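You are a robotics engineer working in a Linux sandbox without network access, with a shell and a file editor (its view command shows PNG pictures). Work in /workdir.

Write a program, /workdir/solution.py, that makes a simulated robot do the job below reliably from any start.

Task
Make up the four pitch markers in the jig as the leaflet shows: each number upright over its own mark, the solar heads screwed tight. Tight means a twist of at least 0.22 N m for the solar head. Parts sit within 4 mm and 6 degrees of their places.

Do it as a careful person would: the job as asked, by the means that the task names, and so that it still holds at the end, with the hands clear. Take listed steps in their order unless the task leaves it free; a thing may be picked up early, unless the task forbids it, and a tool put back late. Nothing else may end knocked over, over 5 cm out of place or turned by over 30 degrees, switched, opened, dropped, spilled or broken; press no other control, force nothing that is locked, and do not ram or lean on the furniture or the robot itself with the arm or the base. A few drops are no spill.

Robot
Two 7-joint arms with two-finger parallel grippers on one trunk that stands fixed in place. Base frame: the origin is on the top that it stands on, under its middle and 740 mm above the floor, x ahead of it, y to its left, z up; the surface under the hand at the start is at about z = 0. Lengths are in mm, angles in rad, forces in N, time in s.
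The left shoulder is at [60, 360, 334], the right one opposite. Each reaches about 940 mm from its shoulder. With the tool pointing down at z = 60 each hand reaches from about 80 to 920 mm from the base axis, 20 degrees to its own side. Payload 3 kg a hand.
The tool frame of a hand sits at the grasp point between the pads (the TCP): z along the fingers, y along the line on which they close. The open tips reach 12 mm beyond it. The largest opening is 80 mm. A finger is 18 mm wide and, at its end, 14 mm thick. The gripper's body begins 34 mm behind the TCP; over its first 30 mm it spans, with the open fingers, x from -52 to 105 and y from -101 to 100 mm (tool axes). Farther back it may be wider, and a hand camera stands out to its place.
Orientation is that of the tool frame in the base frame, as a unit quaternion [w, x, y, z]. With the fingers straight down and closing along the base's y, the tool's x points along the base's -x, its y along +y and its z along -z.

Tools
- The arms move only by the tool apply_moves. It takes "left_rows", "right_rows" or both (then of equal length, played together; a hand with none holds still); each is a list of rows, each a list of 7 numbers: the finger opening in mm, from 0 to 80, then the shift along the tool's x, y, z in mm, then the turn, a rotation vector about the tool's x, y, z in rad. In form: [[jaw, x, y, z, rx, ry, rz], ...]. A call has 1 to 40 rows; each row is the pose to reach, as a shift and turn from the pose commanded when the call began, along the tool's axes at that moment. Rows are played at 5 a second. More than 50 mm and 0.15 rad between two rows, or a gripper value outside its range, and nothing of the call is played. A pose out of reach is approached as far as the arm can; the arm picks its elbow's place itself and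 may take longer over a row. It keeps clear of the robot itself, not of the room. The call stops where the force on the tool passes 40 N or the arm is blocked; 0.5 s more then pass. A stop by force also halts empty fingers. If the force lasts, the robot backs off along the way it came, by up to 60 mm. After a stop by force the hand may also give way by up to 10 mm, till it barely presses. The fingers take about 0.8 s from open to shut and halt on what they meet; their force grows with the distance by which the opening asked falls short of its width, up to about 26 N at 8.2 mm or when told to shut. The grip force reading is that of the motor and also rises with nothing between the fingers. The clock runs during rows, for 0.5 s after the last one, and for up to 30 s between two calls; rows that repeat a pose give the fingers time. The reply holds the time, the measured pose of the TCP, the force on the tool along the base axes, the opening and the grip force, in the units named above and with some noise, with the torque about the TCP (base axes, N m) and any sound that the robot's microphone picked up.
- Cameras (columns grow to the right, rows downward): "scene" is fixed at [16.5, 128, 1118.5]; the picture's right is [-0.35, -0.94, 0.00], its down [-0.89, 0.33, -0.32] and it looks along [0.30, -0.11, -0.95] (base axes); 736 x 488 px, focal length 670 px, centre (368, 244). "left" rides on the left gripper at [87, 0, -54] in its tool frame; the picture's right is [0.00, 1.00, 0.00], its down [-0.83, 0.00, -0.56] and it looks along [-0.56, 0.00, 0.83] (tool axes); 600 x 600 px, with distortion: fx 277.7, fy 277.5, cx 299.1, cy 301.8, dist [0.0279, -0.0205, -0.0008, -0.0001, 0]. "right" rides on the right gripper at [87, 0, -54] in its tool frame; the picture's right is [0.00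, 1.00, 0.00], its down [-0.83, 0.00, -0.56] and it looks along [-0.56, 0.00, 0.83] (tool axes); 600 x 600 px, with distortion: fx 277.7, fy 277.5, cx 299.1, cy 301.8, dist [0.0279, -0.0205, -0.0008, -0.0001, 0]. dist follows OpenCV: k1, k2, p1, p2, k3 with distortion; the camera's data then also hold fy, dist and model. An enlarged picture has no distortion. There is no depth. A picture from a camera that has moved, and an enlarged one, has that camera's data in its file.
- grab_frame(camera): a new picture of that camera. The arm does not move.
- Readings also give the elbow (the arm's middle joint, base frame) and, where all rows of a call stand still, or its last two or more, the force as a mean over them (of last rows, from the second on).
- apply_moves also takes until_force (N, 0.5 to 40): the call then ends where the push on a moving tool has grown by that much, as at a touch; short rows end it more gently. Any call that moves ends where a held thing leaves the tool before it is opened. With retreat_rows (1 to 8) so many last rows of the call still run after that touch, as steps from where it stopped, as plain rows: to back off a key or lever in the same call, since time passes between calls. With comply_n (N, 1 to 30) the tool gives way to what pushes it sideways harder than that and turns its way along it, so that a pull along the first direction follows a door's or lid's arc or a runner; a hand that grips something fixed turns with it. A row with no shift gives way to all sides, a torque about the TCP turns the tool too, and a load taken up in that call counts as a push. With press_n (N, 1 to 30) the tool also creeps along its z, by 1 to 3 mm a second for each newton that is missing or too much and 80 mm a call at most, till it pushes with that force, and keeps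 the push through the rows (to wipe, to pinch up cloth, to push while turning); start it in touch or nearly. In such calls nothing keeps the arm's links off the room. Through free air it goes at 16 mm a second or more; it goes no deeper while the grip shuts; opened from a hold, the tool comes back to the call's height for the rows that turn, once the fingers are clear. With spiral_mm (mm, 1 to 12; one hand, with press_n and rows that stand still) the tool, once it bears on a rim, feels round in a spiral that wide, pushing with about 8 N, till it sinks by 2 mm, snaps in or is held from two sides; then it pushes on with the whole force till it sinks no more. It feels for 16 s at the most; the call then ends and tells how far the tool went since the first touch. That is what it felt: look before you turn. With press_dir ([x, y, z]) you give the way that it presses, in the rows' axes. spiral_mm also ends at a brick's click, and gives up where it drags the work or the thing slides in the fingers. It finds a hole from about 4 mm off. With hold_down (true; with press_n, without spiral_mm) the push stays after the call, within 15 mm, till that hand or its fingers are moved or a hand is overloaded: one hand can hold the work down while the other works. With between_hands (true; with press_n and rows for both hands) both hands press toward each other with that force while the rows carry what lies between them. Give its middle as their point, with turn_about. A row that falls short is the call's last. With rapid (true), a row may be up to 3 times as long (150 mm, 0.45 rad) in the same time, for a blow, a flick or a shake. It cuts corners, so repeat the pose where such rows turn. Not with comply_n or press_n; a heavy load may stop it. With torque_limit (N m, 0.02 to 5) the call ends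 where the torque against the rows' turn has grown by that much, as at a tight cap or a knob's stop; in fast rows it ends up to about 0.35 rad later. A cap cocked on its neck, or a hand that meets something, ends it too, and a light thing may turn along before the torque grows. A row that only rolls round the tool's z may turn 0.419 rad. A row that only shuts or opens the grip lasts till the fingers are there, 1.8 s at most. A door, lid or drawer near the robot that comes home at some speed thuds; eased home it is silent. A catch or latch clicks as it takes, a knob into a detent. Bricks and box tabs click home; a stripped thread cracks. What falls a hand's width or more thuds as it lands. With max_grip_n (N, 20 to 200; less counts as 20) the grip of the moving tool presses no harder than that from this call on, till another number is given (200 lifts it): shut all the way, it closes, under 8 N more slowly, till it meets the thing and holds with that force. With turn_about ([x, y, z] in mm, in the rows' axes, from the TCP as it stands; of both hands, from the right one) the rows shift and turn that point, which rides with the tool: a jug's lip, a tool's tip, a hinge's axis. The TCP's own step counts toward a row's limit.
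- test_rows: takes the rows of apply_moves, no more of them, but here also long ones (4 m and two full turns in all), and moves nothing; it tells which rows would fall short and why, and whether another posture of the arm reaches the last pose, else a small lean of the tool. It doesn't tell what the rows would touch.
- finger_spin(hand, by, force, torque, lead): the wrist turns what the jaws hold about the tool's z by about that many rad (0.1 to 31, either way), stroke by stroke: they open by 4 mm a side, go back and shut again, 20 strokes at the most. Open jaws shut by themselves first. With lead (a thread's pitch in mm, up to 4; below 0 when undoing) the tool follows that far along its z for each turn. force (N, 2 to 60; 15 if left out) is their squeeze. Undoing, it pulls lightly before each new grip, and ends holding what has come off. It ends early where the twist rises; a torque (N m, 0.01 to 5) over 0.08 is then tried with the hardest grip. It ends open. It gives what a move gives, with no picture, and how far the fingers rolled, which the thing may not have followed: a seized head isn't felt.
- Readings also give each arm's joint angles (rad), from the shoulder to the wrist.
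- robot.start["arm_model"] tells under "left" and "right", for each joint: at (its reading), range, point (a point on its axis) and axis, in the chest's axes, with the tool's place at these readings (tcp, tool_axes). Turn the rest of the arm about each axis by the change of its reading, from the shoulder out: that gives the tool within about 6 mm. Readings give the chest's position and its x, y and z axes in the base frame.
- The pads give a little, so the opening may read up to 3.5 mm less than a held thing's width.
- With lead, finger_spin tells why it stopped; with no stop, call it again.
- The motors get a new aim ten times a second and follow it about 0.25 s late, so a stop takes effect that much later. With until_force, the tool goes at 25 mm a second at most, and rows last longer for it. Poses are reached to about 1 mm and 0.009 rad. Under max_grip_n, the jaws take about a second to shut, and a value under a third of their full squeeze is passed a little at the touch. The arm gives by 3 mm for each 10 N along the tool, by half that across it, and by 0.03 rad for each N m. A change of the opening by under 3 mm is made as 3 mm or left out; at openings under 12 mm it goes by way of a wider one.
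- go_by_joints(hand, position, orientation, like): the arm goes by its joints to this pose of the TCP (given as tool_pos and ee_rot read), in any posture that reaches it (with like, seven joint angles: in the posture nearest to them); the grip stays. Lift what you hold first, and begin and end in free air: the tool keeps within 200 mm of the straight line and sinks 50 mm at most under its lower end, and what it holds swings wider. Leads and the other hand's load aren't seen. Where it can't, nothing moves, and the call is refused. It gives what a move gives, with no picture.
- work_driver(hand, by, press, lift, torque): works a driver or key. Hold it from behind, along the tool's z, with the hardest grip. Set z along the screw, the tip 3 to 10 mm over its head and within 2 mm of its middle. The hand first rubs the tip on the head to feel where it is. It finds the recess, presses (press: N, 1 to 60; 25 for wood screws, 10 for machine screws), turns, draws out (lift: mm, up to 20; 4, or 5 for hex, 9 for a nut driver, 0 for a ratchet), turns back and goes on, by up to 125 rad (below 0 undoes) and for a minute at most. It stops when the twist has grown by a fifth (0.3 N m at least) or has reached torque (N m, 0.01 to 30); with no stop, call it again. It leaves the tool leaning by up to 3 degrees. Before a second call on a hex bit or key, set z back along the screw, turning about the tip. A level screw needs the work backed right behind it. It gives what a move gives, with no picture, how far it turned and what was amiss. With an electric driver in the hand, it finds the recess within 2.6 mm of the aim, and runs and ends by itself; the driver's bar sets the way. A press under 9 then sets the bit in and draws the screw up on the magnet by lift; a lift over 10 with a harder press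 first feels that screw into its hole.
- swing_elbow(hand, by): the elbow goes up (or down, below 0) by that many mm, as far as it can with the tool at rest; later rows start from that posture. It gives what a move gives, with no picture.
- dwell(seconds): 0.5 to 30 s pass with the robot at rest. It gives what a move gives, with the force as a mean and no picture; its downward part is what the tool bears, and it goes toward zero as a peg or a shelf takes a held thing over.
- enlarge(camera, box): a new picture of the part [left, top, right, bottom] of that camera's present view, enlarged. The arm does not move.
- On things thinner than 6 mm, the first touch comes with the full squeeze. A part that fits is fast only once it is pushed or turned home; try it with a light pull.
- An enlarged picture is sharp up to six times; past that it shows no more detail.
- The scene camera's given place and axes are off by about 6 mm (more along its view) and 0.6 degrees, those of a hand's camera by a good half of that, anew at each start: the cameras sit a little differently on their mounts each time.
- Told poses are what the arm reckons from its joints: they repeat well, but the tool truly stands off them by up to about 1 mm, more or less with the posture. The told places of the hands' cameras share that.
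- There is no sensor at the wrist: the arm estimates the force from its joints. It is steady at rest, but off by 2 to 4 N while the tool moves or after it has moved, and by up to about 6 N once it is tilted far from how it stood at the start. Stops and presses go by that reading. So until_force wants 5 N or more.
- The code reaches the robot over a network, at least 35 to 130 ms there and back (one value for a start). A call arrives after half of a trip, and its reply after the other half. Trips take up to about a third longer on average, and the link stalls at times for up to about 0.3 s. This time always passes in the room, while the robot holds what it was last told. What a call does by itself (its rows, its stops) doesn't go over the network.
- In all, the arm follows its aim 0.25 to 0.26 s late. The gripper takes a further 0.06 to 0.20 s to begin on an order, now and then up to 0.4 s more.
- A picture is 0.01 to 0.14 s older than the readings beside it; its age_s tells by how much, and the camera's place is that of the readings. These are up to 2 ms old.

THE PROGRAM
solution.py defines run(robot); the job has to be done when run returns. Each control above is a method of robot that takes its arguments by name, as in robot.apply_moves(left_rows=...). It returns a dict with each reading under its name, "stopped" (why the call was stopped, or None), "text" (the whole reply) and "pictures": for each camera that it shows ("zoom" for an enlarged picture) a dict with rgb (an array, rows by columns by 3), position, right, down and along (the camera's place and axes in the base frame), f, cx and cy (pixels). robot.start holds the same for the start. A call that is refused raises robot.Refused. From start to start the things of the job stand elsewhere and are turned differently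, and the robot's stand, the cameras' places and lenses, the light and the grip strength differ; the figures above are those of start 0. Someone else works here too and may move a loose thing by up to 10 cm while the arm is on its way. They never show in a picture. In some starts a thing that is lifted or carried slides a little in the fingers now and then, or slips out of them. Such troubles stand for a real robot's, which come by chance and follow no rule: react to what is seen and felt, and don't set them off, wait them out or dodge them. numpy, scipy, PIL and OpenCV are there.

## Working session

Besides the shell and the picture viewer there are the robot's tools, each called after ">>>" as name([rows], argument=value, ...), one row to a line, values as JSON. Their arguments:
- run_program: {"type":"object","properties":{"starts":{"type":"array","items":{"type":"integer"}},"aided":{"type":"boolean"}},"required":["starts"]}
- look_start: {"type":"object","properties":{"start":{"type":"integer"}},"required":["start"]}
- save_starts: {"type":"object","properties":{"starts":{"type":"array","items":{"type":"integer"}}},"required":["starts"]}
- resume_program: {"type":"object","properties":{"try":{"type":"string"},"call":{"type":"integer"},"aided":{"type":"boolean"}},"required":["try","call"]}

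Start 0 reads:
time_s: 0.0
left_tool_pos: [537.4, 417.2, 351.5]
left_ee_rot: [-0.001, 0.0, 1.0, 0.0]
left_wrist_force: [0.0, 0.0, 0.0]
left_torque: [0.0, 0.0, 0.0]
left_gripper_width: 80.0
left_grip_force: 0.0
left_joint angles: [-0.119, -0.213, 0.0, 2.257, 0.0, 1.1, -0.119]
left_elbow: [73.8, 361.8, 660.0]
right_tool_pos: [574.0, -88.5, 344.3]
right_ee_rot: [0.001, -0.001, 1.0, 0.0]
right_wrist_force: [0.0, 0.0, 0.0]
right_torque: [0.0, 0.0, 0.0]
right_gripper_width: 80.0
right_grip_force: 0.1
right_joint angles: [0.403, 0.091, 0.086, 1.923, -0.009, 1.126, 0.49]
right_elbow: [159.0, -310.0, 640.8]
chest position: [-0.1, 0.1, 334.0]
chest axes: [[1.0, 0.0, 0.0], [0.0, 1.0, 0.0], [0.0, 0.0, 1.0]]
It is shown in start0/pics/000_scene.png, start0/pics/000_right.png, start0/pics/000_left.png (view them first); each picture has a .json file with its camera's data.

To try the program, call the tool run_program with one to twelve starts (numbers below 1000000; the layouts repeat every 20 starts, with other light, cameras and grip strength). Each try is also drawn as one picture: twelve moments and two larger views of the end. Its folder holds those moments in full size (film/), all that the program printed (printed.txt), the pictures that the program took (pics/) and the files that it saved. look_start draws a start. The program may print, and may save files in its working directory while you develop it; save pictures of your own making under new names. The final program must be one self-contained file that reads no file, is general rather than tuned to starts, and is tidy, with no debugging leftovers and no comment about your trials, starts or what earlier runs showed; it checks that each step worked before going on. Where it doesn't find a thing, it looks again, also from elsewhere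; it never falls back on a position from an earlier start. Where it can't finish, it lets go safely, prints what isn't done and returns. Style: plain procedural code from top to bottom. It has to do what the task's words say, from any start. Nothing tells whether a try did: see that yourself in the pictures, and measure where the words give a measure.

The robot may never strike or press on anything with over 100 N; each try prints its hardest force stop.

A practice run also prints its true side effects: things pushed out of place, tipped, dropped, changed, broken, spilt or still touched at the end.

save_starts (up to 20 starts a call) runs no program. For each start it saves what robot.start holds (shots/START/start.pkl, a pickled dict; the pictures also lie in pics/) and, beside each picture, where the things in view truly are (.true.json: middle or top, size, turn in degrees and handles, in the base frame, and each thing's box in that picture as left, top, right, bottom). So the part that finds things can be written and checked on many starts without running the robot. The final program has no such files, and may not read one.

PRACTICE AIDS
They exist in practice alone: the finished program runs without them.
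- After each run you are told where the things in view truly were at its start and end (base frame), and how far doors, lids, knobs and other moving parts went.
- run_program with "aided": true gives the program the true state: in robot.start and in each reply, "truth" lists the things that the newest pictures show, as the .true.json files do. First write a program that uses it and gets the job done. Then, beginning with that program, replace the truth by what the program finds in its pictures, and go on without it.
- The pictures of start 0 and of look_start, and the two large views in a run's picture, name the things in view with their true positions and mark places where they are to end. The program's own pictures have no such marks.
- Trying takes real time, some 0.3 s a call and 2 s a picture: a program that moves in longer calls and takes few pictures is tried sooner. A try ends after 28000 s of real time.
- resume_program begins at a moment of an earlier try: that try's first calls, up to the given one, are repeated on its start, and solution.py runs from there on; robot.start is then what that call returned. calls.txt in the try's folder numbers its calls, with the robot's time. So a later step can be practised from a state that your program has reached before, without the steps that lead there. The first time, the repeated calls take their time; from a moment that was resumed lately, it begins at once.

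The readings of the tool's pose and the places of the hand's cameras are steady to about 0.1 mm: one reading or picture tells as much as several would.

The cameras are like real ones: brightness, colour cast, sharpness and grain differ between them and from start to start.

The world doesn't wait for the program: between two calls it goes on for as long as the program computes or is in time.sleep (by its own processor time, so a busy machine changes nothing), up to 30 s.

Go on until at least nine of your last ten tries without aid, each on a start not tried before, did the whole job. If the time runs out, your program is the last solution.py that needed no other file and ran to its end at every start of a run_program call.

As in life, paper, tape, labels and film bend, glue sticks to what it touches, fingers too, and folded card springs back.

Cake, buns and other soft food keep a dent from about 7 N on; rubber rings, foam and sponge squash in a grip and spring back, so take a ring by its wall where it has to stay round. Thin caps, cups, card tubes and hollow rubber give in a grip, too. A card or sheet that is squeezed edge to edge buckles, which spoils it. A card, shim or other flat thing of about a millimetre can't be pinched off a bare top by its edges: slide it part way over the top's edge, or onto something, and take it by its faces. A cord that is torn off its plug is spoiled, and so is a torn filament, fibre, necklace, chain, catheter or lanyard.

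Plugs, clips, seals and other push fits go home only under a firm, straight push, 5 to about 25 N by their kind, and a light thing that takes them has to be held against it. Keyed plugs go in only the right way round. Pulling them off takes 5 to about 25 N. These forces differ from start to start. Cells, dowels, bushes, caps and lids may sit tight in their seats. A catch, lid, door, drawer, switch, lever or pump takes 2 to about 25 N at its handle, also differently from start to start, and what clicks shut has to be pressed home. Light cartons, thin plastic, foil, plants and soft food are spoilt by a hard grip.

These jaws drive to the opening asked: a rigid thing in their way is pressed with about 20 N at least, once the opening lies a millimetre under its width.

```bash
cd /workdir; ls -laR . | head -50; cat start0/pics/*.json; nproc; free -g; python3 -c "import cv2, scipy, numpy; print(cv2.__version__, scipy.__version__, numpy.__version__)"
```

```text
.:
total 16
drwxr-xr-x  4 agent agent 4096 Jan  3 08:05 .
drwxr-xr-x 22 root  root  4096 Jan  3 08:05 ..
drwxr-xr-x  2 agent agent 4096 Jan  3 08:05 pics
drwxr-xr-x  3 agent agent 4096 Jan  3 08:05 start0

./pics:
total 8
drwxr-xr-x 2 agent agent 4096 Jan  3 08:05 .
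drwxr-xr-x 4 agent agent 4096 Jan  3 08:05 ..

./start0:
total 12
drwxr-xr-x 3 agent agent 4096 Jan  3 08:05 .
drwxr-xr-x 4 agent agent 4096 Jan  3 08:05 ..
drwxr-xr-x 2 agent agent 4096 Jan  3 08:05 pics

./start0/pics:
total 1396
drwxr-xr-x 2 agent agent   4096 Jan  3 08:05 .
drwxr-xr-x 3 agent agent   4096 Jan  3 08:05 ..
-rw-r--r-- 1 agent agent    272 Jan  1  1970 000_left.json
-rw-r--r-- 1 agent agent 488783 Jan  1  1970 000_left.png
-rw-r--r-- 1 agent agent    272 Jan  1  1970 000_right.json
-rw-r--r-- 1 agent agent 418638 Jan  1  1970 000_right.png
-rw-r--r-- 1 agent agent    196 Jan  1  1970 000_scene.json
-rw-r--r-- 1 agent agent 492517 Jan  1  1970 000_scene.png
{"position": [449.9, 416.7, 405.2], "right": [0.0002, 1.0, 0.0004], "down": [0.8279, -0.0004, 0.5609], "along": [0.5609, 0.0002, -0.8279], "f": 277.7, "cx": 299.1, "cy": 301.8, "fy": 277.5, "dist": [0.0279, -0.0205, -0.0008, -0.0001, 0], "model": "radial", "age_s": 0.034}{"position": [487.4, -88.0, 397.3], "right": [-0.0009, 1.0, 0.0008], "down": [0.8259, 0.0003, 0.5638], "along": [0.5638, 0.0012, -0.8259], "f": 277.7, "cx": 299.1, "cy": 301.8, "fy": 277.5, "dist": [0.0279, -0.0205, -0.0008, -0.0001, 0], "model": "radial", "age_s": 0.037}{"position": [16.5, 128.0, 1118.5], "right": [-0.3508, -0.9364, 0.0], "down": [-0.8879, 0.3327, -0.3178], "along": [0.2976, -0.1115, -0.9481], "f": 670.4, "cx": 368.0, "cy": 244.0, "age_s": 0.018}2
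               total        used        free      shared  buff/cache   available
Mem:               3           0           3           0           0           3
Swap:              0           0           0
4.12.0 1.16.1 2.3.5
```

View /workdir/start0/pics/000_scene.png

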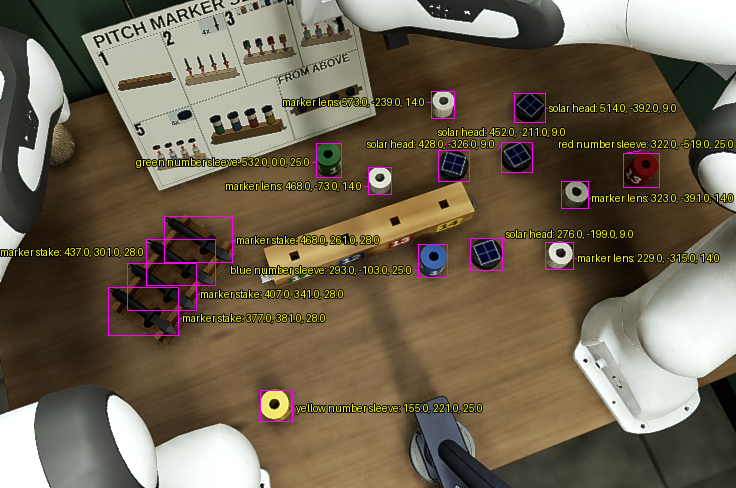

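View /workdir/start0/pics/000_right.png

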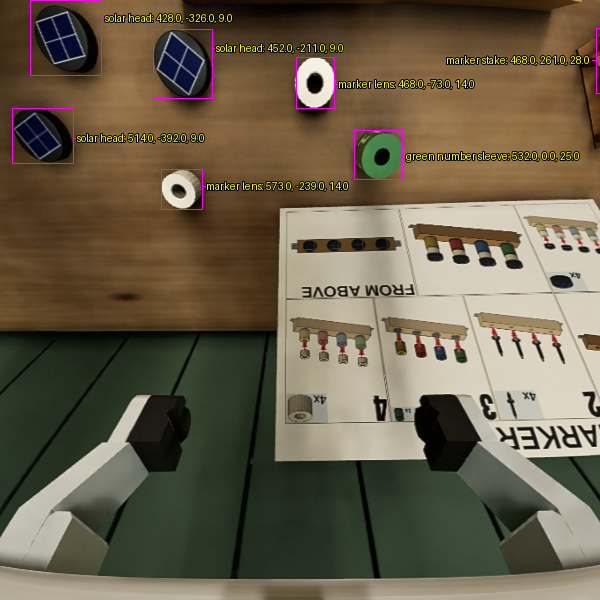

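View /workdir/start0/pics/000_left.png

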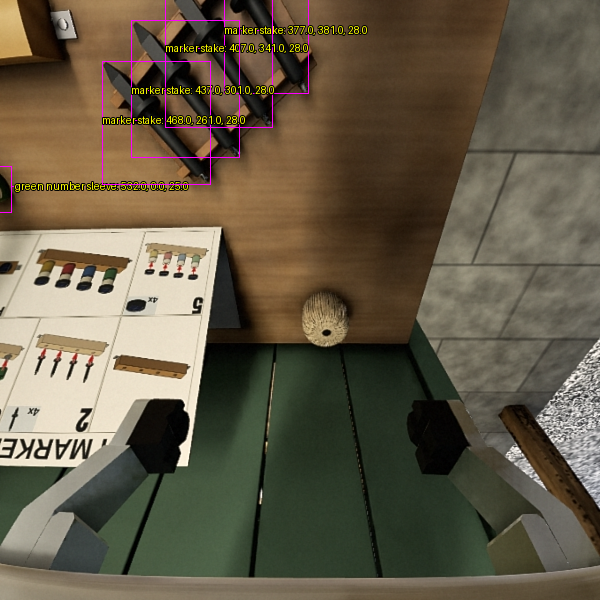

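>>> save_starts(starts=[0,1,2,3,4,5,6,7,8,9,10,11,12,13,14,15,16,17,18,19])

```text
shots/0: start.pkl, pics/000_scene.true.json, pics/000_right.true.json, pics/000_left.true.json
shots/1: start.pkl, pics/000_scene.true.json, pics/000_right.true.json, pics/000_left.true.json
shots/2: start.pkl, pics/000_scene.true.json, pics/000_right.true.json, pics/000_left.true.json
shots/3: start.pkl, pics/000_scene.true.json, pics/000_right.true.json, pics/000_left.true.json
shots/4: start.pkl, pics/000_scene.true.json, pics/000_right.true.json, pics/000_left.true.json
shots/5: start.pkl, pics/000_scene.true.json, pics/000_right.true.json, pics/000_left.true.json
shots/6: start.pkl, pics/000_scene.true.json, pics/000_right.true.json, pics/000_left.true.json
shots/7: start.pkl, pics/000_scene.true.json, pics/000_right.true.json, pics/000_left.true.json
shots/8: start.pkl, pics/000_scene.true.json, pics/000_right.true.json, pics/000_left.true.json
shots/9: start.pkl, pics/000_scene.true.json, pics/000_right.true.json, pics/000_left.true.json
shots/10: start.pkl, pics/000_scene.true.json, pics/000_right.true.json, pics/000_left.true.json
shots/11: start.pkl, pics/000_scene.true.json, pics/000_right.true.json, pics/000_left.true.json
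shots/12: start.pkl, pics/000_scene.true.json, pics/000_right.true.json, pics/000_left.true.json
shots/13: start.pkl, pics/000_scene.true.json, pics/000_right.true.json, pics/000_left.true.json
shots/14: start.pkl, pics/000_scene.true.json, pics/000_right.true.json, pics/000_left.true.json
shots/15: start.pkl, pics/000_scene.true.json, pics/000_right.true.json, pics/000_left.true.json
shots/16: start.pkl, pics/000_scene.true.json, pics/000_right.true.json, pics/000_left.true.json
shots/17: start.pkl, pics/000_scene.true.json, pics/000_right.true.json, pics/000_left.true.json
shots/18: start.pkl, pics/000_scene.true.json, pics/000_right.true.json, pics/000_left.true.json
shots/19: start.pkl, pics/000_scene.true.json, pics/000_right.true.json, pics/000_left.true.json
```

```bash
cd /workdir; ls -R shots/0; python3 -c "
import json
d=json.load(open('shots/0/pics/000_scene.true.json'))
print(type(d))
for t in (d if isinstance(d,list) else d.items()): print(t)
import pickle
s=pickle.load(open('shots/0/start.pkl','rb'))
for k,v in s.items():
    if k=='pictures':
        for c,p in v.items(): print(c,{a:(b if a!='rgb' else b.shape) for a,b in p.items()})
    else: print(k,v)
"; python3 -c "import torch" ; python3 -c "import sklearn"; python3 -c "import matplotlib"; pip list 2>/dev/null; which gcc g++ cc
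```

```text
shots/0:
pics
start.pkl

shots/0/pics:
000_left.json
000_left.png
000_left.true.json
000_right.json
000_right.png
000_right.true.json
000_scene.json
000_scene.png
000_scene.true.json
<class 'dict'>
('time_s', 0.0)
('things', [{'name': 'marker stake', 'centre': [377.0, 381.0, 28.0], 'size': [38.0, 38.0, 142.0], 'yaw': -53.0, 'tilt': 90, 'foot_top_z': [9.0, 47.0], 'box': [108, 287, 178, 335]}, {'name': 'green number sleeve', 'centre': [532.0, 0.0, 25.0], 'size': [44.0, 44.0, 50.0], 'yaw': 60.0, 'tilt': 0, 'foot_top_z': [0.0, 50.0], 'box': [316, 143, 341, 177]}, {'name': 'marker lens', 'centre': [323.0, -391.0, 14.0], 'size': [40.0, 40.0, 28.0], 'yaw': -91.0, 'tilt': 0, 'foot_top_z': [0.0, 28.0], 'box': [561, 181, 588, 208]}, {'name': 'marker stake', 'centre': [407.0, 341.0, 28.0], 'size': [38.0, 38.0, 142.0], 'yaw': -53.0, 'tilt': 90, 'foot_top_z': [9.0, 47.0], 'box': [127, 263, 196, 310]}, {'name': 'blue number sleeve', 'centre': [293.0, -103.0, 25.0], 'size': [44.0, 44.0, 50.0], 'yaw': -79.0, 'tilt': 0, 'foot_top_z': [0.0, 50.0], 'box': [418, 244, 447, 277]}, {'name': 'marker lens', 'centre': [468.0, -73.0, 14.0], 'size': [40.0, 40.0, 28.0], 'yaw': 126.0, 'tilt': 0, 'foot_top_z': [0.0, 28.0], 'box': [368, 167, 391, 194]}, {'name': 'marker stake', 'centre': [437.0, 301.0, 28.0], 'size': [38.0, 38.0, 142.0], 'yaw': -53.0, 'tilt': 90, 'foot_top_z': [9.0, 47.0], 'box': [146, 239, 215, 285]}, {'name': 'red number sleeve', 'centre': [322.0, -519.0, 25.0], 'size': [44.0, 44.0, 50.0], 'yaw': 80.0, 'tilt': 0, 'foot_top_z': [0.0, 50.0], 'box': [623, 153, 659, 187]}, {'name': 'marker lens', 'centre': [229.0, -315.0, 14.0], 'size': [40.0, 40.0, 28.0], 'yaw': -81.0, 'tilt': 0, 'foot_top_z': [0.0, 28.0], 'box': [545, 242, 573, 269]}, {'name': 'marker stake', 'centre': [468.0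, 261.0, 28.0], 'size': [38.0, 38.0, 142.0], 'yaw': -53.0, 'tilt': 90, 'foot_top_z': [9.0, 47.0], 'box': [164, 216, 232, 262]}, {'name': 'yellow number sleeve', 'centre': [155.0, 221.0, 25.0], 'size': [44.0, 44.0, 50.0], 'yaw': -131.0, 'tilt': 0, 'foot_top_z': [0.0, 50.0], 'box': [260, 390, 292, 421]}, {'name': 'marker lens', 'centre': [573.0, -239.0, 14.0], 'size': [40.0, 40.0, 28.0], 'yaw': 72.0, 'tilt': 0, 'foot_top_z': [0.0, 28.0], 'box': [431, 91, 454, 118]}, {'name': 'solar head', 'centre': [276.0, -199.0, 9.0], 'size': [54.0, 54.0, 18.0], 'yaw': 90.0, 'tilt': 0, 'foot_top_z': [0.0, 18.0], 'box': [470, 238, 502, 270]}, {'name': 'solar head', 'centre': [452.0, -211.0, 9.0], 'size': [54.0, 54.0, 18.0], 'yaw': -128.0, 'tilt': 0, 'foot_top_z': [0.0, 18.0], 'box': [438, 150, 469, 181]}, {'name': 'solar head', 'centre': [428.0, -326.0, 9.0], 'size': [54.0, 54.0, 18.0], 'yaw': 99.0, 'tilt': 0, 'foot_top_z': [0.0, 18.0], 'box': [501, 142, 532, 172]}, {'name': 'solar head', 'centre': [514.0, -392.0, 9.0], 'size': [54.0, 54.0, 18.0], 'yaw': 24.0, 'tilt': 0, 'foot_top_z': [0.0, 18.0], 'box': [514, 93, 545, 122]}])
stopped None
text time_s: 0.0
left_tool_pos: [537.4, 417.2, 351.5]
left_ee_rot: [-0.001, 0.0, 1.0, 0.0]
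left_wrist_force: [0.0, 0.0, 0.0]
left_torque: [0.0, 0.0, 0.0]
left_gripper_width: 80.0
left_grip_force: 0.0
left_joint angles: [-0.119, -0.213, 0.0, 2.257, 0.0, 1.1, -0.119]
left_elbow: [73.8, 361.8, 660.0]
right_tool_pos: [574.0, -88.5, 344.3]
right_ee_rot: [0.001, -0.001, 1.0, 0.0]
right_wrist_force: [0.0, 0.0, 0.0]
right_torque: [0.0, 0.0, 0.0]
right_gripper_width: 80.0
right_grip_force: 0.1
right_joint angles: [0.403, 0.091, 0.086, 1.923, -0.009, 1.126, 0.49]
right_elbow: [159.0, -310.0, 640.8]
chest position: [-0.1, 0.1, 334.0]
chest axes: [[1.0, 0.0, 0.0], [0.0, 1.0, 0.0], [0.0, 0.0, 1.0]]
time_s 0.0
left_tool_pos [537.4, 417.2, 351.5]
left_ee_rot [-0.001, 0.0, 1.0, 0.0]
left_wrist_force [0.0, 0.0, 0.0]
left_torque [0.0, 0.0, 0.0]
left_gripper_width 80.0
left_grip_force 0.0
left_joint angles [-0.119, -0.213, 0.0, 2.257, 0.0, 1.1, -0.119]
left_elbow [73.8, 361.8, 660.0]
right_tool_pos [574.0, -88.5, 344.3]
right_ee_rot [0.001, -0.001, 1.0, 0.0]
right_wrist_force [0.0, 0.0, 0.0]
right_torque [0.0, 0.0, 0.0]
right_gripper_width 80.0
right_grip_force 0.1
right_joint angles [0.403, 0.091, 0.086, 1.923, -0.009, 1.126, 0.49]
right_elbow [159.0, -310.0, 640.8]
chest position [-0.1, 0.1, 334.0]
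chest axes [[1.0, 0.0, 0.0], [0.0, 1.0, 0.0], [0.0, 0.0, 1.0]]
scene {'position': array([  16.5,  128. , 1118.5]), 'right': array([-0.3508, -0.9364,  0.    ]), 'down': array([-0.8879,  0.3327, -0.3178]), 'along': array([ 0.2976, -0.1115, -0.9481]), 'f': 670.4, 'cx': 368.0, 'cy': 244.0, 'age_s': 0.018, 'rgb': (488, 736, 3)}
right {'position': array([487.4, -88. , 397.3]), 'right': array([-9.e-04,  1.e+00,  8.e-04]), 'down': array([8.259e-01, 3.000e-04, 5.638e-01]), 'along': array([ 0.5638,  0.0012, -0.8259]), 'f': 277.7, 'cx': 299.1, 'cy': 301.8, 'fy': 277.5, 'dist': array([ 0.0279, -0.0205, -0.0008, -0.0001,  0.    ]), 'model': 'radial', 'age_s': 0.037, 'rgb': (600, 600, 3)}
left {'position': array([449.9, 416.7, 405.2]), 'right': array([2.e-04, 1.e+00, 4.e-04]), 'down': array([ 8.279e-01, -4.000e-04,  5.609e-01]), 'along': array([ 5.609e-01,  2.000e-04, -8.279e-01]), 'f': 277.7, 'cx': 299.1, 'cy': 301.8, 'fy': 277.5, 'dist': array([ 0.0279, -0.0205, -0.0008, -0.0001,  0.    ]), 'model': 'radial', 'age_s': 0.034, 'rgb': (600, 600, 3)}
arm_model {'left': {'at': [-0.11903, -0.21345, 0.00052, 2.25723, -0.00035, 1.09938, -0.11833], 'range': [[-2.86234, 2.86234], [-1.72788, 1.72788], [-2.86234, 2.86234], [0.10472, 3.03687], [-2.86234, 2.86234], [-0.57596, 3.12414], [-3.64774, 2.07694]], 'point': [[60.0, 360.0, 0.0], [60.0, 360.0, 0.0], [-6.4, 352.0, 308.9], [73.6, 361.6, 326.3], [450.4, 406.5, 224.8], [450.4, 406.5, 224.8], [537.6, 416.9, 117.7]], 'axis': [[0.0, 0.0, -1.0], [-0.1188, 0.9929, 0.0], [0.2103, 0.0252, -0.9773], [-0.1183, 0.993, 0.0001], [-0.8839, -0.1054, 0.4556], [-0.1182, 0.993, 0.0005], [0.0016, -0.0003, 1.0]], 'slides': [False, False, False, False, False, False, False], 'tcp': [537.4, 417.0, 17.7], 'tool_axes': [[-1.0, -0.0002, 0.0016], [-0.0002, 1.0, 0.0003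], [-0.0016, 0.0003, -1.0]]}, 'right': {'at': [0.4023, 0.09058, 0.08639, 1.9237, -0.00908, 1.12574, 0.49079], 'range': [[-2.86234, 2.86234], [-1.72788, 1.72788], [-2.86234, 2.86234], [0.10472, 3.03687], [-2.86234, 2.86234], [-0.57596, 3.12414], [-3.64774, 2.07694]], 'point': [[60.0, -360.0, 0.0], [60.0, -360.0, 0.0], [86.3, -348.8, 314.7], [158.9, -310.2, 307.3], [496.1, -130.2, 217.1], [496.1, -130.2, 217.1], [573.9, -88.6, 110.3]], 'axis': [[0.0, 0.0, 1.0], [-0.3916, 0.9202, 0.0], [0.0833, 0.0354, 0.9959], [-0.4691, 0.8831, 0.0078], [0.7962, 0.4268, -0.4289], [-0.4726, 0.8813, -0.0004], [0.0017, 0.0005, -1.0]], 'slides': [False, False, False, False, False, False, False], 'tcp': [574.0, -88.6, 10.3], 'tool_axes': [[-1.0, -0.0014, -0.0017], [-0.0014, 1.0, 0.0005], [0.0017, 0.0005, -1.0]]}}Traceback (most recent call last):
  File "<string>", line 1, in <module>
    import torch
ModuleNotFoundError: No module named 'torch'
Traceback (most recent call last):
  File "<string>", line 1, in <module>
    import sklearn
ModuleNotFoundError: No module named 'sklearn'
Traceback (most recent call last):
  File "<string>", line 1, in <module>
    import matplotlib
ModuleNotFoundError: No module named 'matplotlib'
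which: no gcc in (/usr/local/sbin:/usr/local/bin:/usr/sbin:/usr/bin:/sbin:/bin)
which: no g++ in (/usr/local/sbin:/usr/local/bin:/usr/sbin:/usr/bin:/sbin:/bin)
which: no cc in (/usr/local/sbin:/usr/local/bin:/usr/sbin:/usr/bin:/sbin:/bin)
```

```bash
cd /workdir; mkdir -p v; python3 -c "
import cv2,numpy as np
for k in range(5):
    ims=[cv2.imread(f'shots/{i}/pics/000_scene.png') for i in range(4*k,4*k+4)]
    cv2.imwrite(f'v/m{k}.png',np.vstack([np.hstack(ims[:2]),np.hstack(ims[2:])]))
"
```

```text
(no output)
```

View /workdir/v/m0.png

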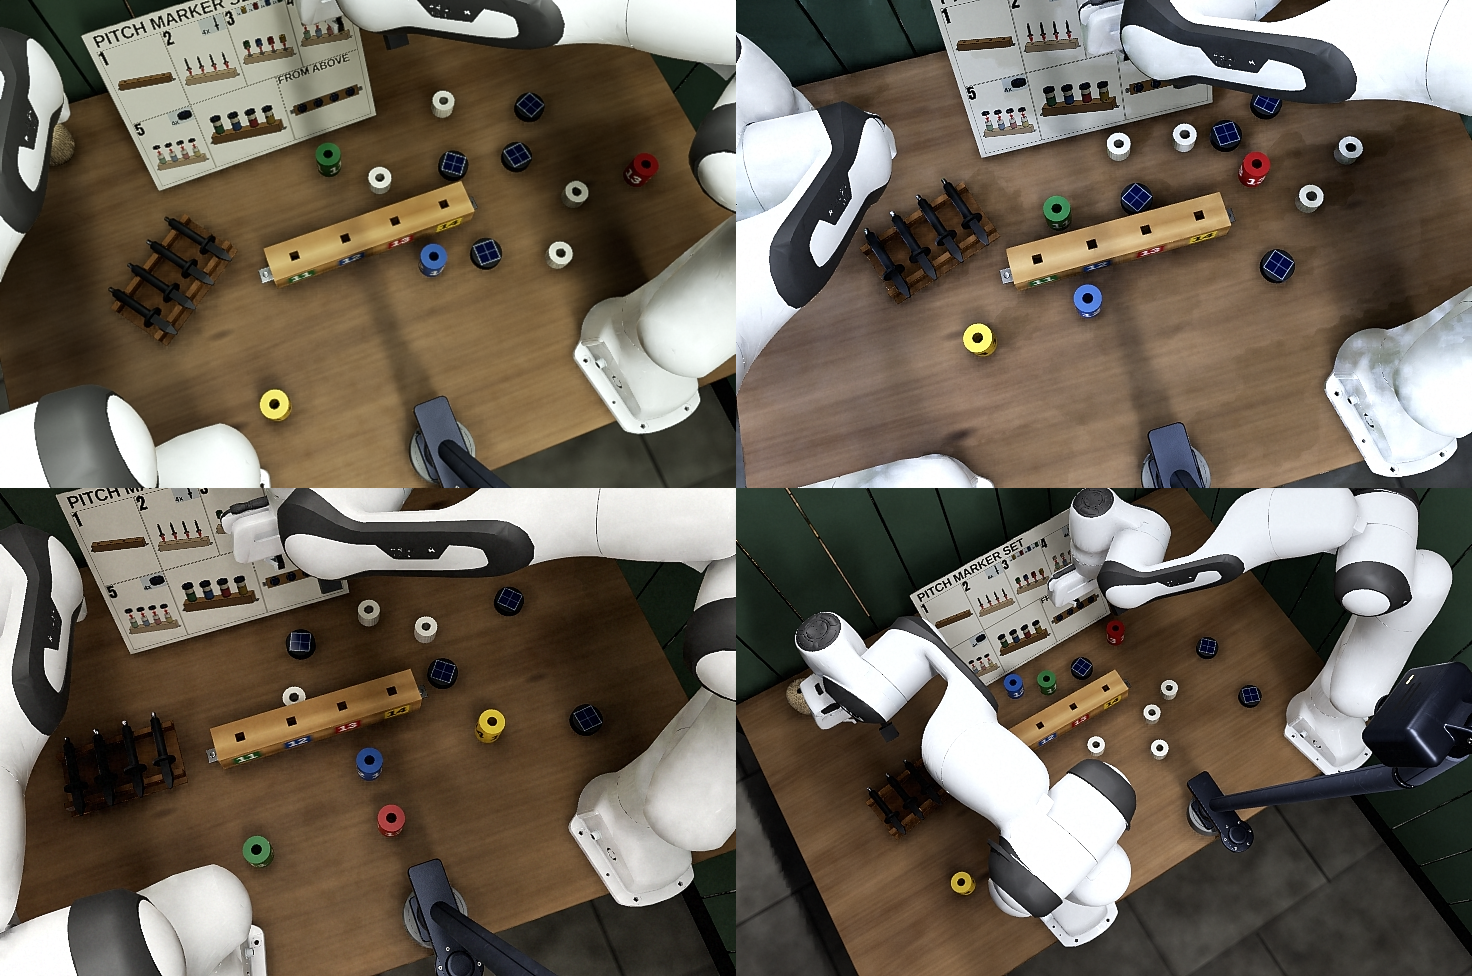

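View /workdir/v/m1.png

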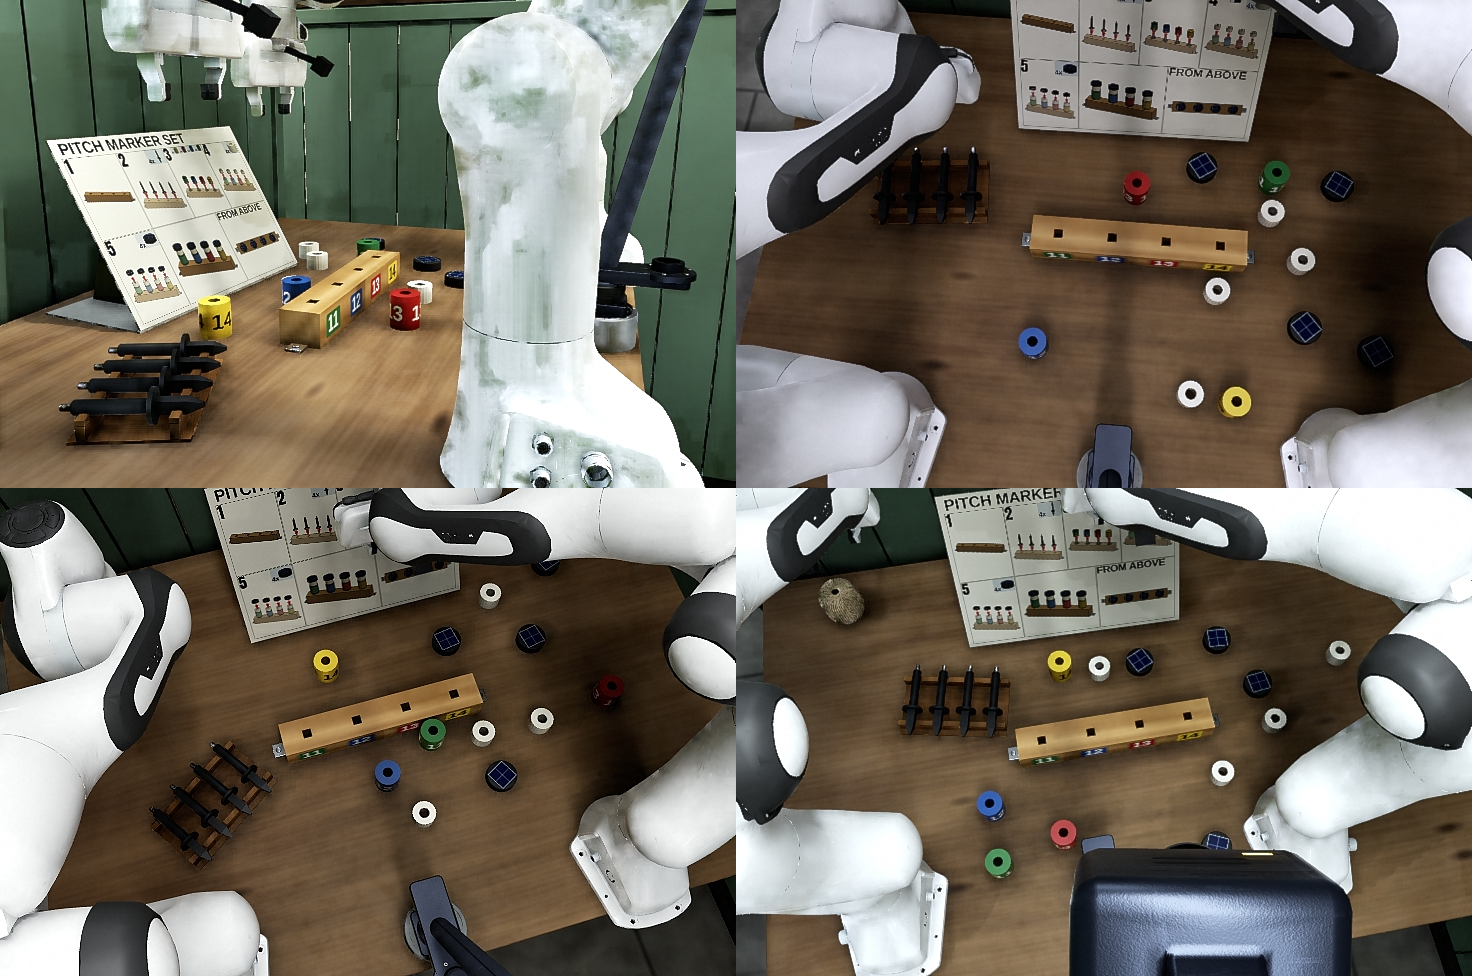

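View /workdir/v/m2.png

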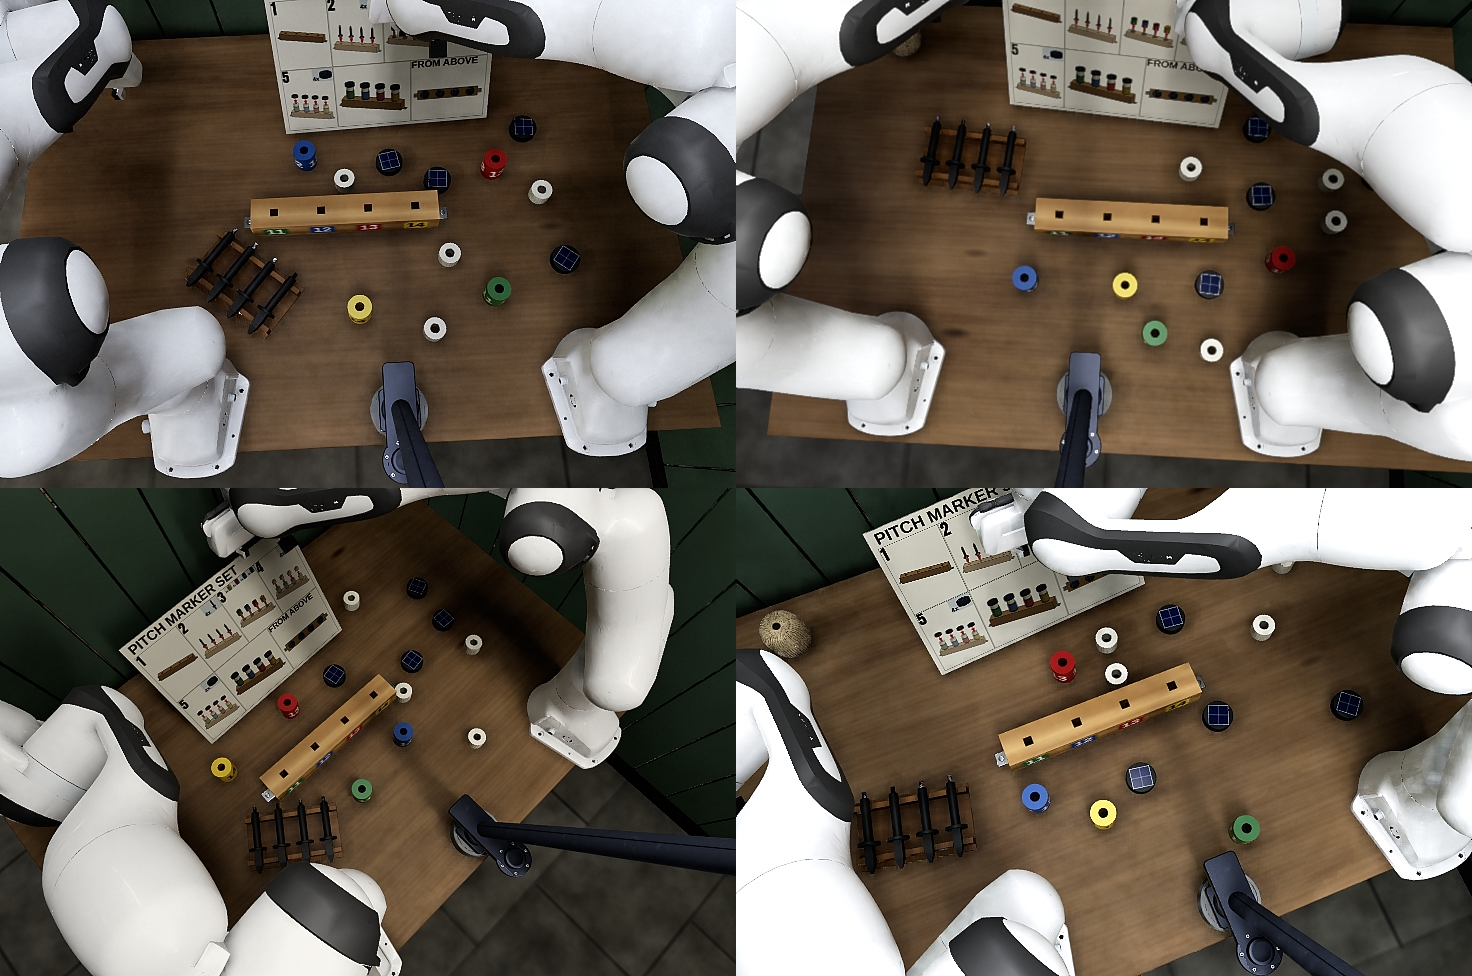

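View /workdir/v/m3.png

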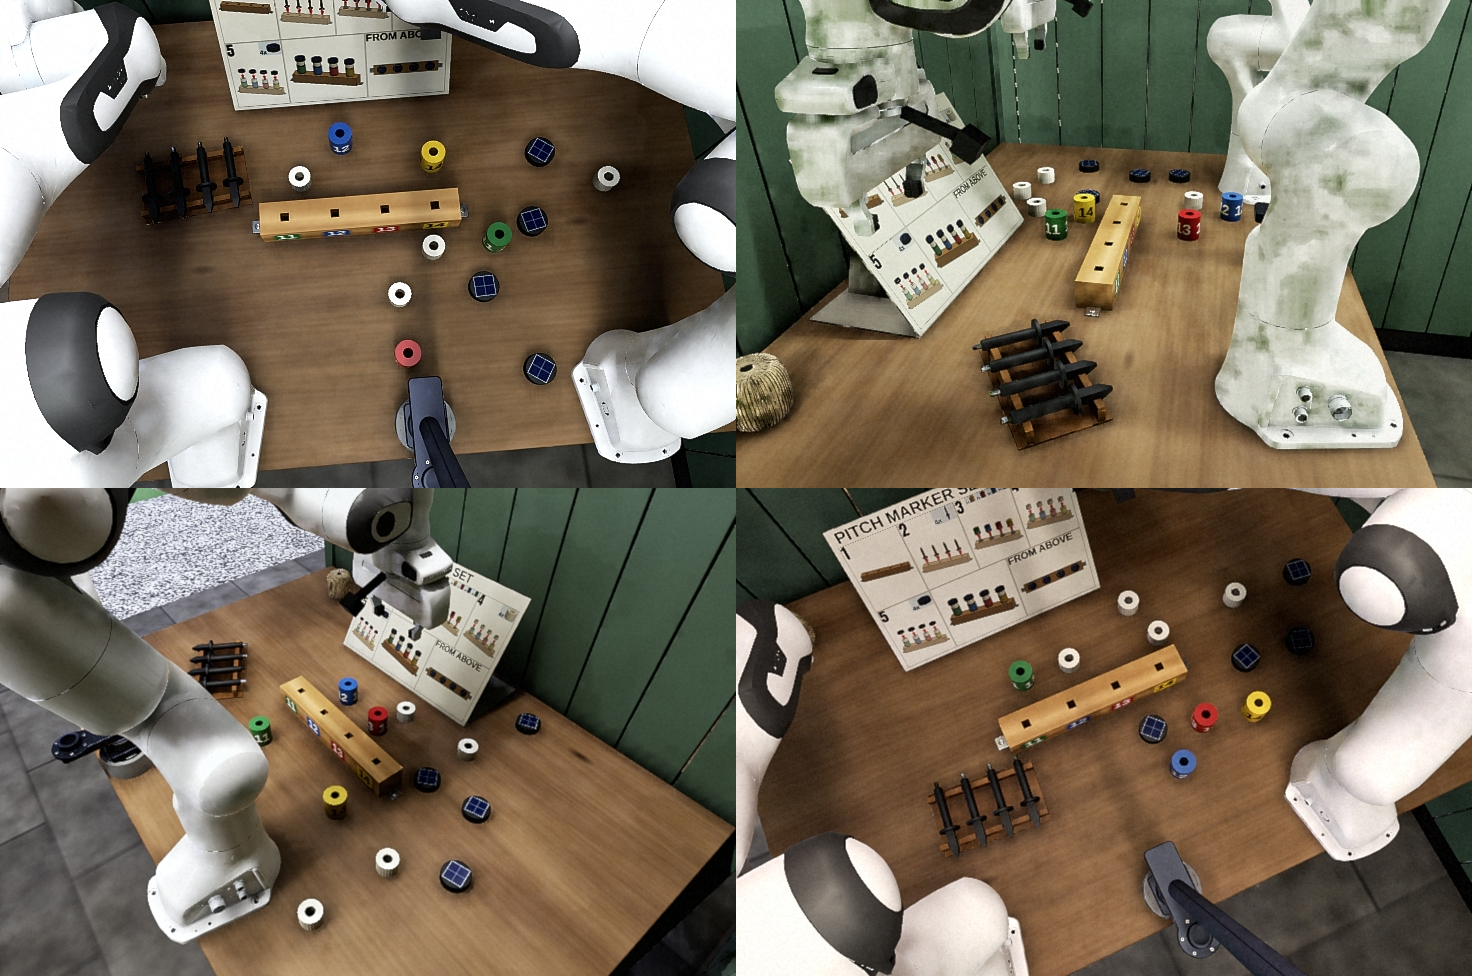

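View /workdir/v/m4.png

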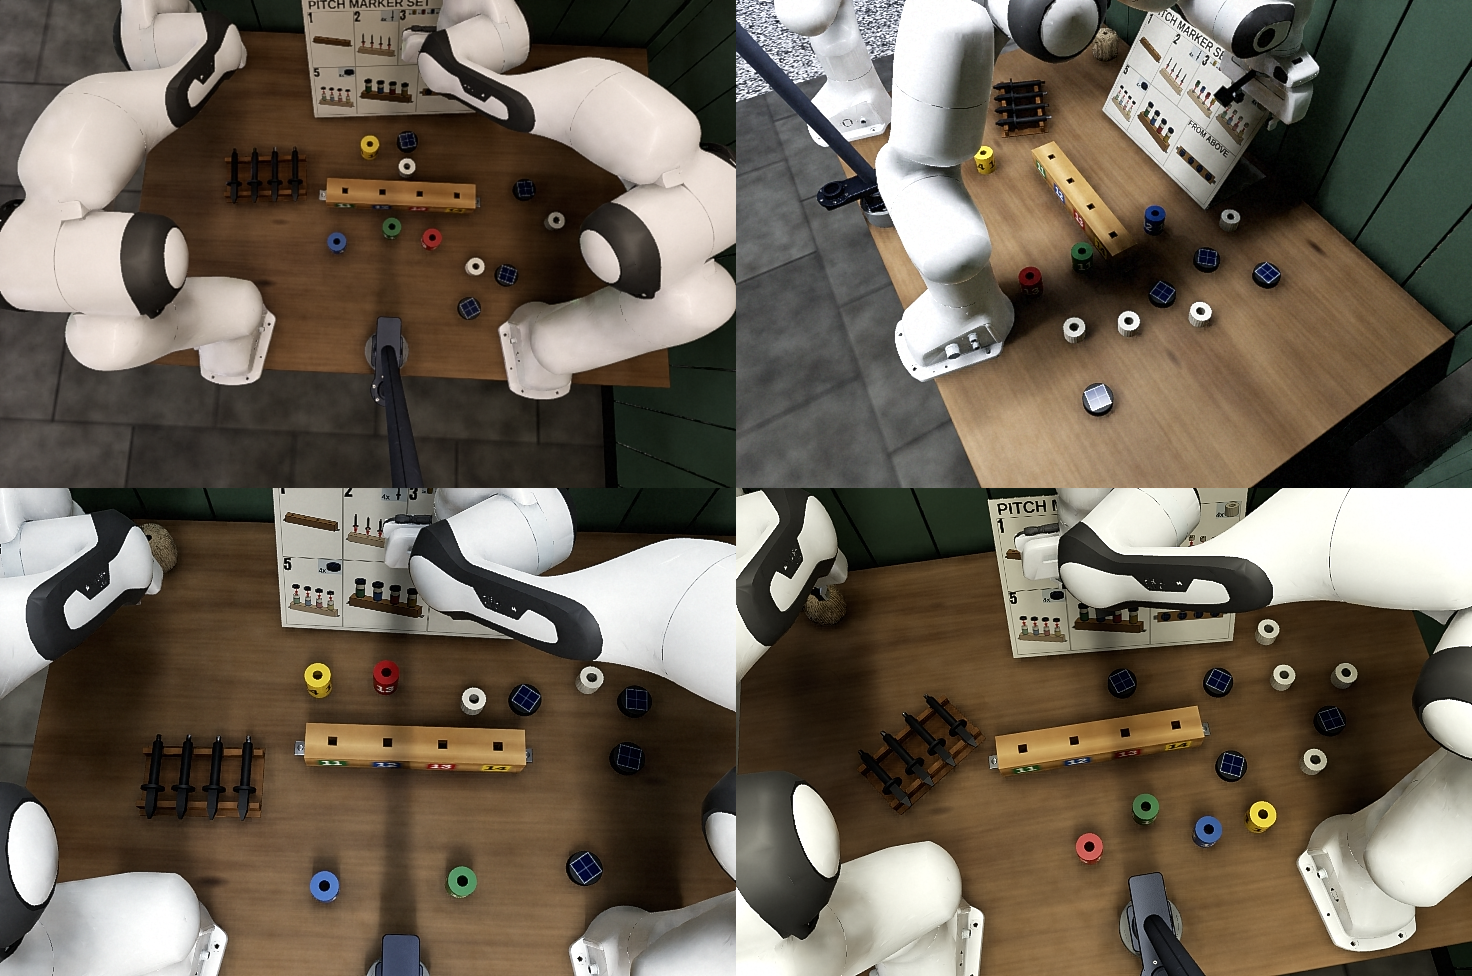

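```bash
cd /workdir; cat > stats.py <<'E'
import json,pickle,numpy as np
allt={}
for i in range(20):
    s=pickle.load(open(f'shots/{i}/start.pkl','rb'))
    T={}
    for c in ['scene','left','right']:
        d=json.load(open(f'shots/{i}/pics/000_{c}.true.json'))
        for t in d['things']: T[(t['name'],tuple(t['centre']))]=t
    st=sorted([t for t in T.values() if 'stake' in t['name']],key=lambda t:t['centre'][1])
    am=s['arm_model']
    print(i,len(T),'st',st[0]['centre'][:2],st[-1]['centre'][:2],st[0]['yaw'],'L',s['left_tool_pos'],'R',s['right_tool_pos'],am['left']['point'][0],s['chest position'], round(s['pictures']['left']['f']),round(s['pictures']['right']['f']))
    for t in T.values(): allt.setdefault(t['name'].split()[-1],[]).append(t['centre']+t['size']+[t['tilt']])
for k,v in allt.items():
    v=np.array(v);print(k,len(v),v.min(0),v.max(0))
E
python3 stats.py
cat > solution.py <<'E'
import numpy as np, cv2
from scipy.spatial.transform import Rotation as Rot
def pose(r,h):
    q=r[h+'_ee_rot']; return np.array(r[h+'_tool_pos']),Rot.from_quat([q[1],q[2],q[3],q[0]]).as_matrix()
def move(robot,r,h,p,R,jaw=80):
    p0,R0=pose(r,h)
    d=R0.T@(np.array(p)-p0); w=Rot.from_matrix(R0.T@R).as_rotvec()
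    n=int(max(np.linalg.norm(d)/45,np.linalg.norm(w)/0.14))+1
    rows=[[jaw,*(d*k/n),*(w*k/n)] for k in range(1,n+1)]
    rows.append(rows[-1])
    r=robot.apply_moves(**{h+'_rows':[[float(x) for x in q] for q in rows]})
    return r
D=np.diag([-1.,1,-1])
def run(robot):
    r=robot.start
    r=move(robot,r,'right',[540,30,260],Rot.from_euler('y',-20,degrees=True).as_matrix()@D)
    print(r['text']); print(r.keys(), r['pictures'].keys())
    g=robot.grab_frame(camera='right'); print(g['text']); print(g.keys())
    for b in ([130,150,300,320],[300,150,470,320],[130,290,300,460],[300,290,470,460],[130,130,470,470]):
        g=robot.enlarge(camera='right',box=b); print(g['text'], {k:(v if k!='rgb' else v.shape) for k,v in g['pictures']['zoom'].items()})
    r=move(robot,r,'left',[420,320,130],Rot.from_euler('y',30,degrees=True).as_matrix()@D)
    g=robot.grab_frame(camera='left')
    g=robot.enlarge(camera='left',box=[130,130,470,470])
    r=move(robot,r,'right',[380,-150,140],D)
    g=robot.grab_frame(camera='right')
    g=robot.enlarge(camera='right',box=[130,60,470,400])
E
```

```text
0 16 st [468.0, 261.0] [377.0, 381.0] -53.0 L [537.4, 417.2, 351.5] R [574.0, -88.5, 344.3] [60.0, 360.0, 0.0] [-0.1, 0.1, 334.0] 278 278
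1 16 st [493.0, 211.0] [441.0, 352.0] -70.0 L [486.2, 340.7, 276.1] R [546.2, -119.3, 298.2] [60.0, 360.0, 0.0] [-0.1, 0.0, 333.8] 278 278
2 16 st [401.0, 349.0] [402.0, 499.0] -90.0 L [463.2, 423.3, 355.7] R [483.7, 33.5, 349.4] [60.0, 360.0, 0.0] [-0.0, 0.0, 333.9] 278 278
3 16 st [412.0, 471.0] [386.0, 619.0] -80.0 L [454.4, 494.9, 364.6] R [485.0, 7.5, 299.8] [60.0, 360.0, 0.0] [-0.0, 0.0, 334.1] 278 278
4 16 st [490.0, 285.0] [433.0, 424.0] -67.0 L [434.0, 297.9, 336.4] R [538.7, -96.5, 305.9] [60.0, 360.0, 0.0] [-0.1, 0.1, 333.9] 278 278
5 16 st [458.0, 276.0] [444.0, 426.0] -85.0 L [456.4, 302.9, 312.6] R [643.7, -167.4, 336.4] [60.0, 360.0, 0.0] [-0.1, -0.1, 334.1] 278 278
6 16 st [354.0, 242.0] [267.0, 365.0] -55.0 L [474.1, 330.9, 306.9] R [566.2, -103.1, 267.1] [60.0, 360.0, 0.0] [0.0, 0.1, 334.0] 278 278
7 16 st [374.0, 143.0] [404.0, 290.0] -102.0 L [559.1, 341.9, 322.0] R [498.6, -125.6, 361.9] [60.0, 360.0, 0.0] [-0.1, 0.1, 333.9] 278 278
8 16 st [203.0, 220.0] [298.0, 336.0] -129.0 L [485.2, 463.8, 305.1] R [593.4, -78.5, 286.7] [60.0, 360.0, 0.0] [-0.0, 0.1, 333.9] 278 278
9 16 st [430.0, 173.0] [442.0, 323.0] -95.0 L [618.4, 234.2, 313.5] R [554.1, -209.9, 295.5] [60.0, 360.0, 0.0] [-0.0, -0.2, 334.1] 278 278
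10 16 st [224.0, 225.0] [309.0, 349.0] -125.0 L [512.4, 457.5, 306.7] R [688.8, -50.7, 301.7] [60.0, 360.0, 0.0] [-0.1, -0.0, 334.0] 278 278
11 16 st [303.0, 378.0] [331.0, 525.0] -101.0 L [416.4, 553.4, 335.4] R [564.9, 71.2, 324.0] [60.0, 360.0, 0.0] [-0.0, 0.1, 334.0] 278 278
12 16 st [477.0, 313.0] [458.0, 461.0] -83.0 L [510.6, 436.6, 286.6] R [599.6, -29.3, 322.5] [60.0, 360.0, 0.0] [0.1, 0.0, 334.1] 278 278
13 16 st [402.0, 333.0] [317.0, 457.0] -56.0 L [477.8, 471.6, 285.3] R [483.1, -47.7, 362.1] [60.0, 360.0, 0.0] [0.1, -0.1, 333.9] 278 278
14 16 st [240.0, 85.0] [317.0, 214.0] -121.0 L [604.5, 134.5, 312.0] R [456.1, -305.0, 315.2] [60.0, 360.0, 0.0] [-0.1, -0.2, 334.0] 278 278
15 16 st [264.0, 163.0] [276.0, 313.0] -95.0 L [520.6, 457.2, 264.5] R [637.2, -149.8, 288.6] [60.0, 360.0, 0.0] [0.0, 0.2, 333.9] 278 278
16 16 st [418.0, 242.0] [406.0, 392.0] -85.0 L [538.6, 402.1, 296.3] R [574.3, -95.5, 281.8] [60.0, 360.0, 0.0] [0.0, -0.3, 334.0] 278 278
17 16 st [385.0, 90.0] [440.0, 230.0] -112.0 L [556.5, 64.4, 336.5] R [694.9, -360.3, 240.2] [60.0, 360.0, 0.0] [0.1, 0.1, 333.8] 278 278
18 16 st [313.0, 256.0] [311.0, 406.0] -89.0 L [511.7, 438.1, 262.1] R [556.7, -59.2, 272.7] [60.0, 360.0, 0.0] [-0.1, -0.2, 333.9] 278 278
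19 16 st [406.0, 289.0] [317.0, 410.0] -54.0 L [506.3, 442.3, 320.7] R [484.9, 9.6, 295.7] [60.0, 360.0, 0.0] [-0.0, -0.0, 334.1] 278 278
stake 80 [203.  85.  28.  38.  38. 142.  90.] [493. 619.  28.  38.  38. 142.  90.]
sleeve 80 [  71. -519.   25.   44.   44.   50.    0.] [532. 548.  25.  44.  44.  50.   0.]
lens 80 [  89. -584.   14.   40.   40.   28.    0.] [656. 187.  14.  40.  40.  28.   0.]
head 79 [  36. -622.    9.   54.   54.   18.    0.] [730.  67.   9.  54.  54.  18.   0.]
leaflet 1 [678. -27. 133. 420. 193. 265.   0.] [678. -27. 133. 420. 193. 265.   0.]
```

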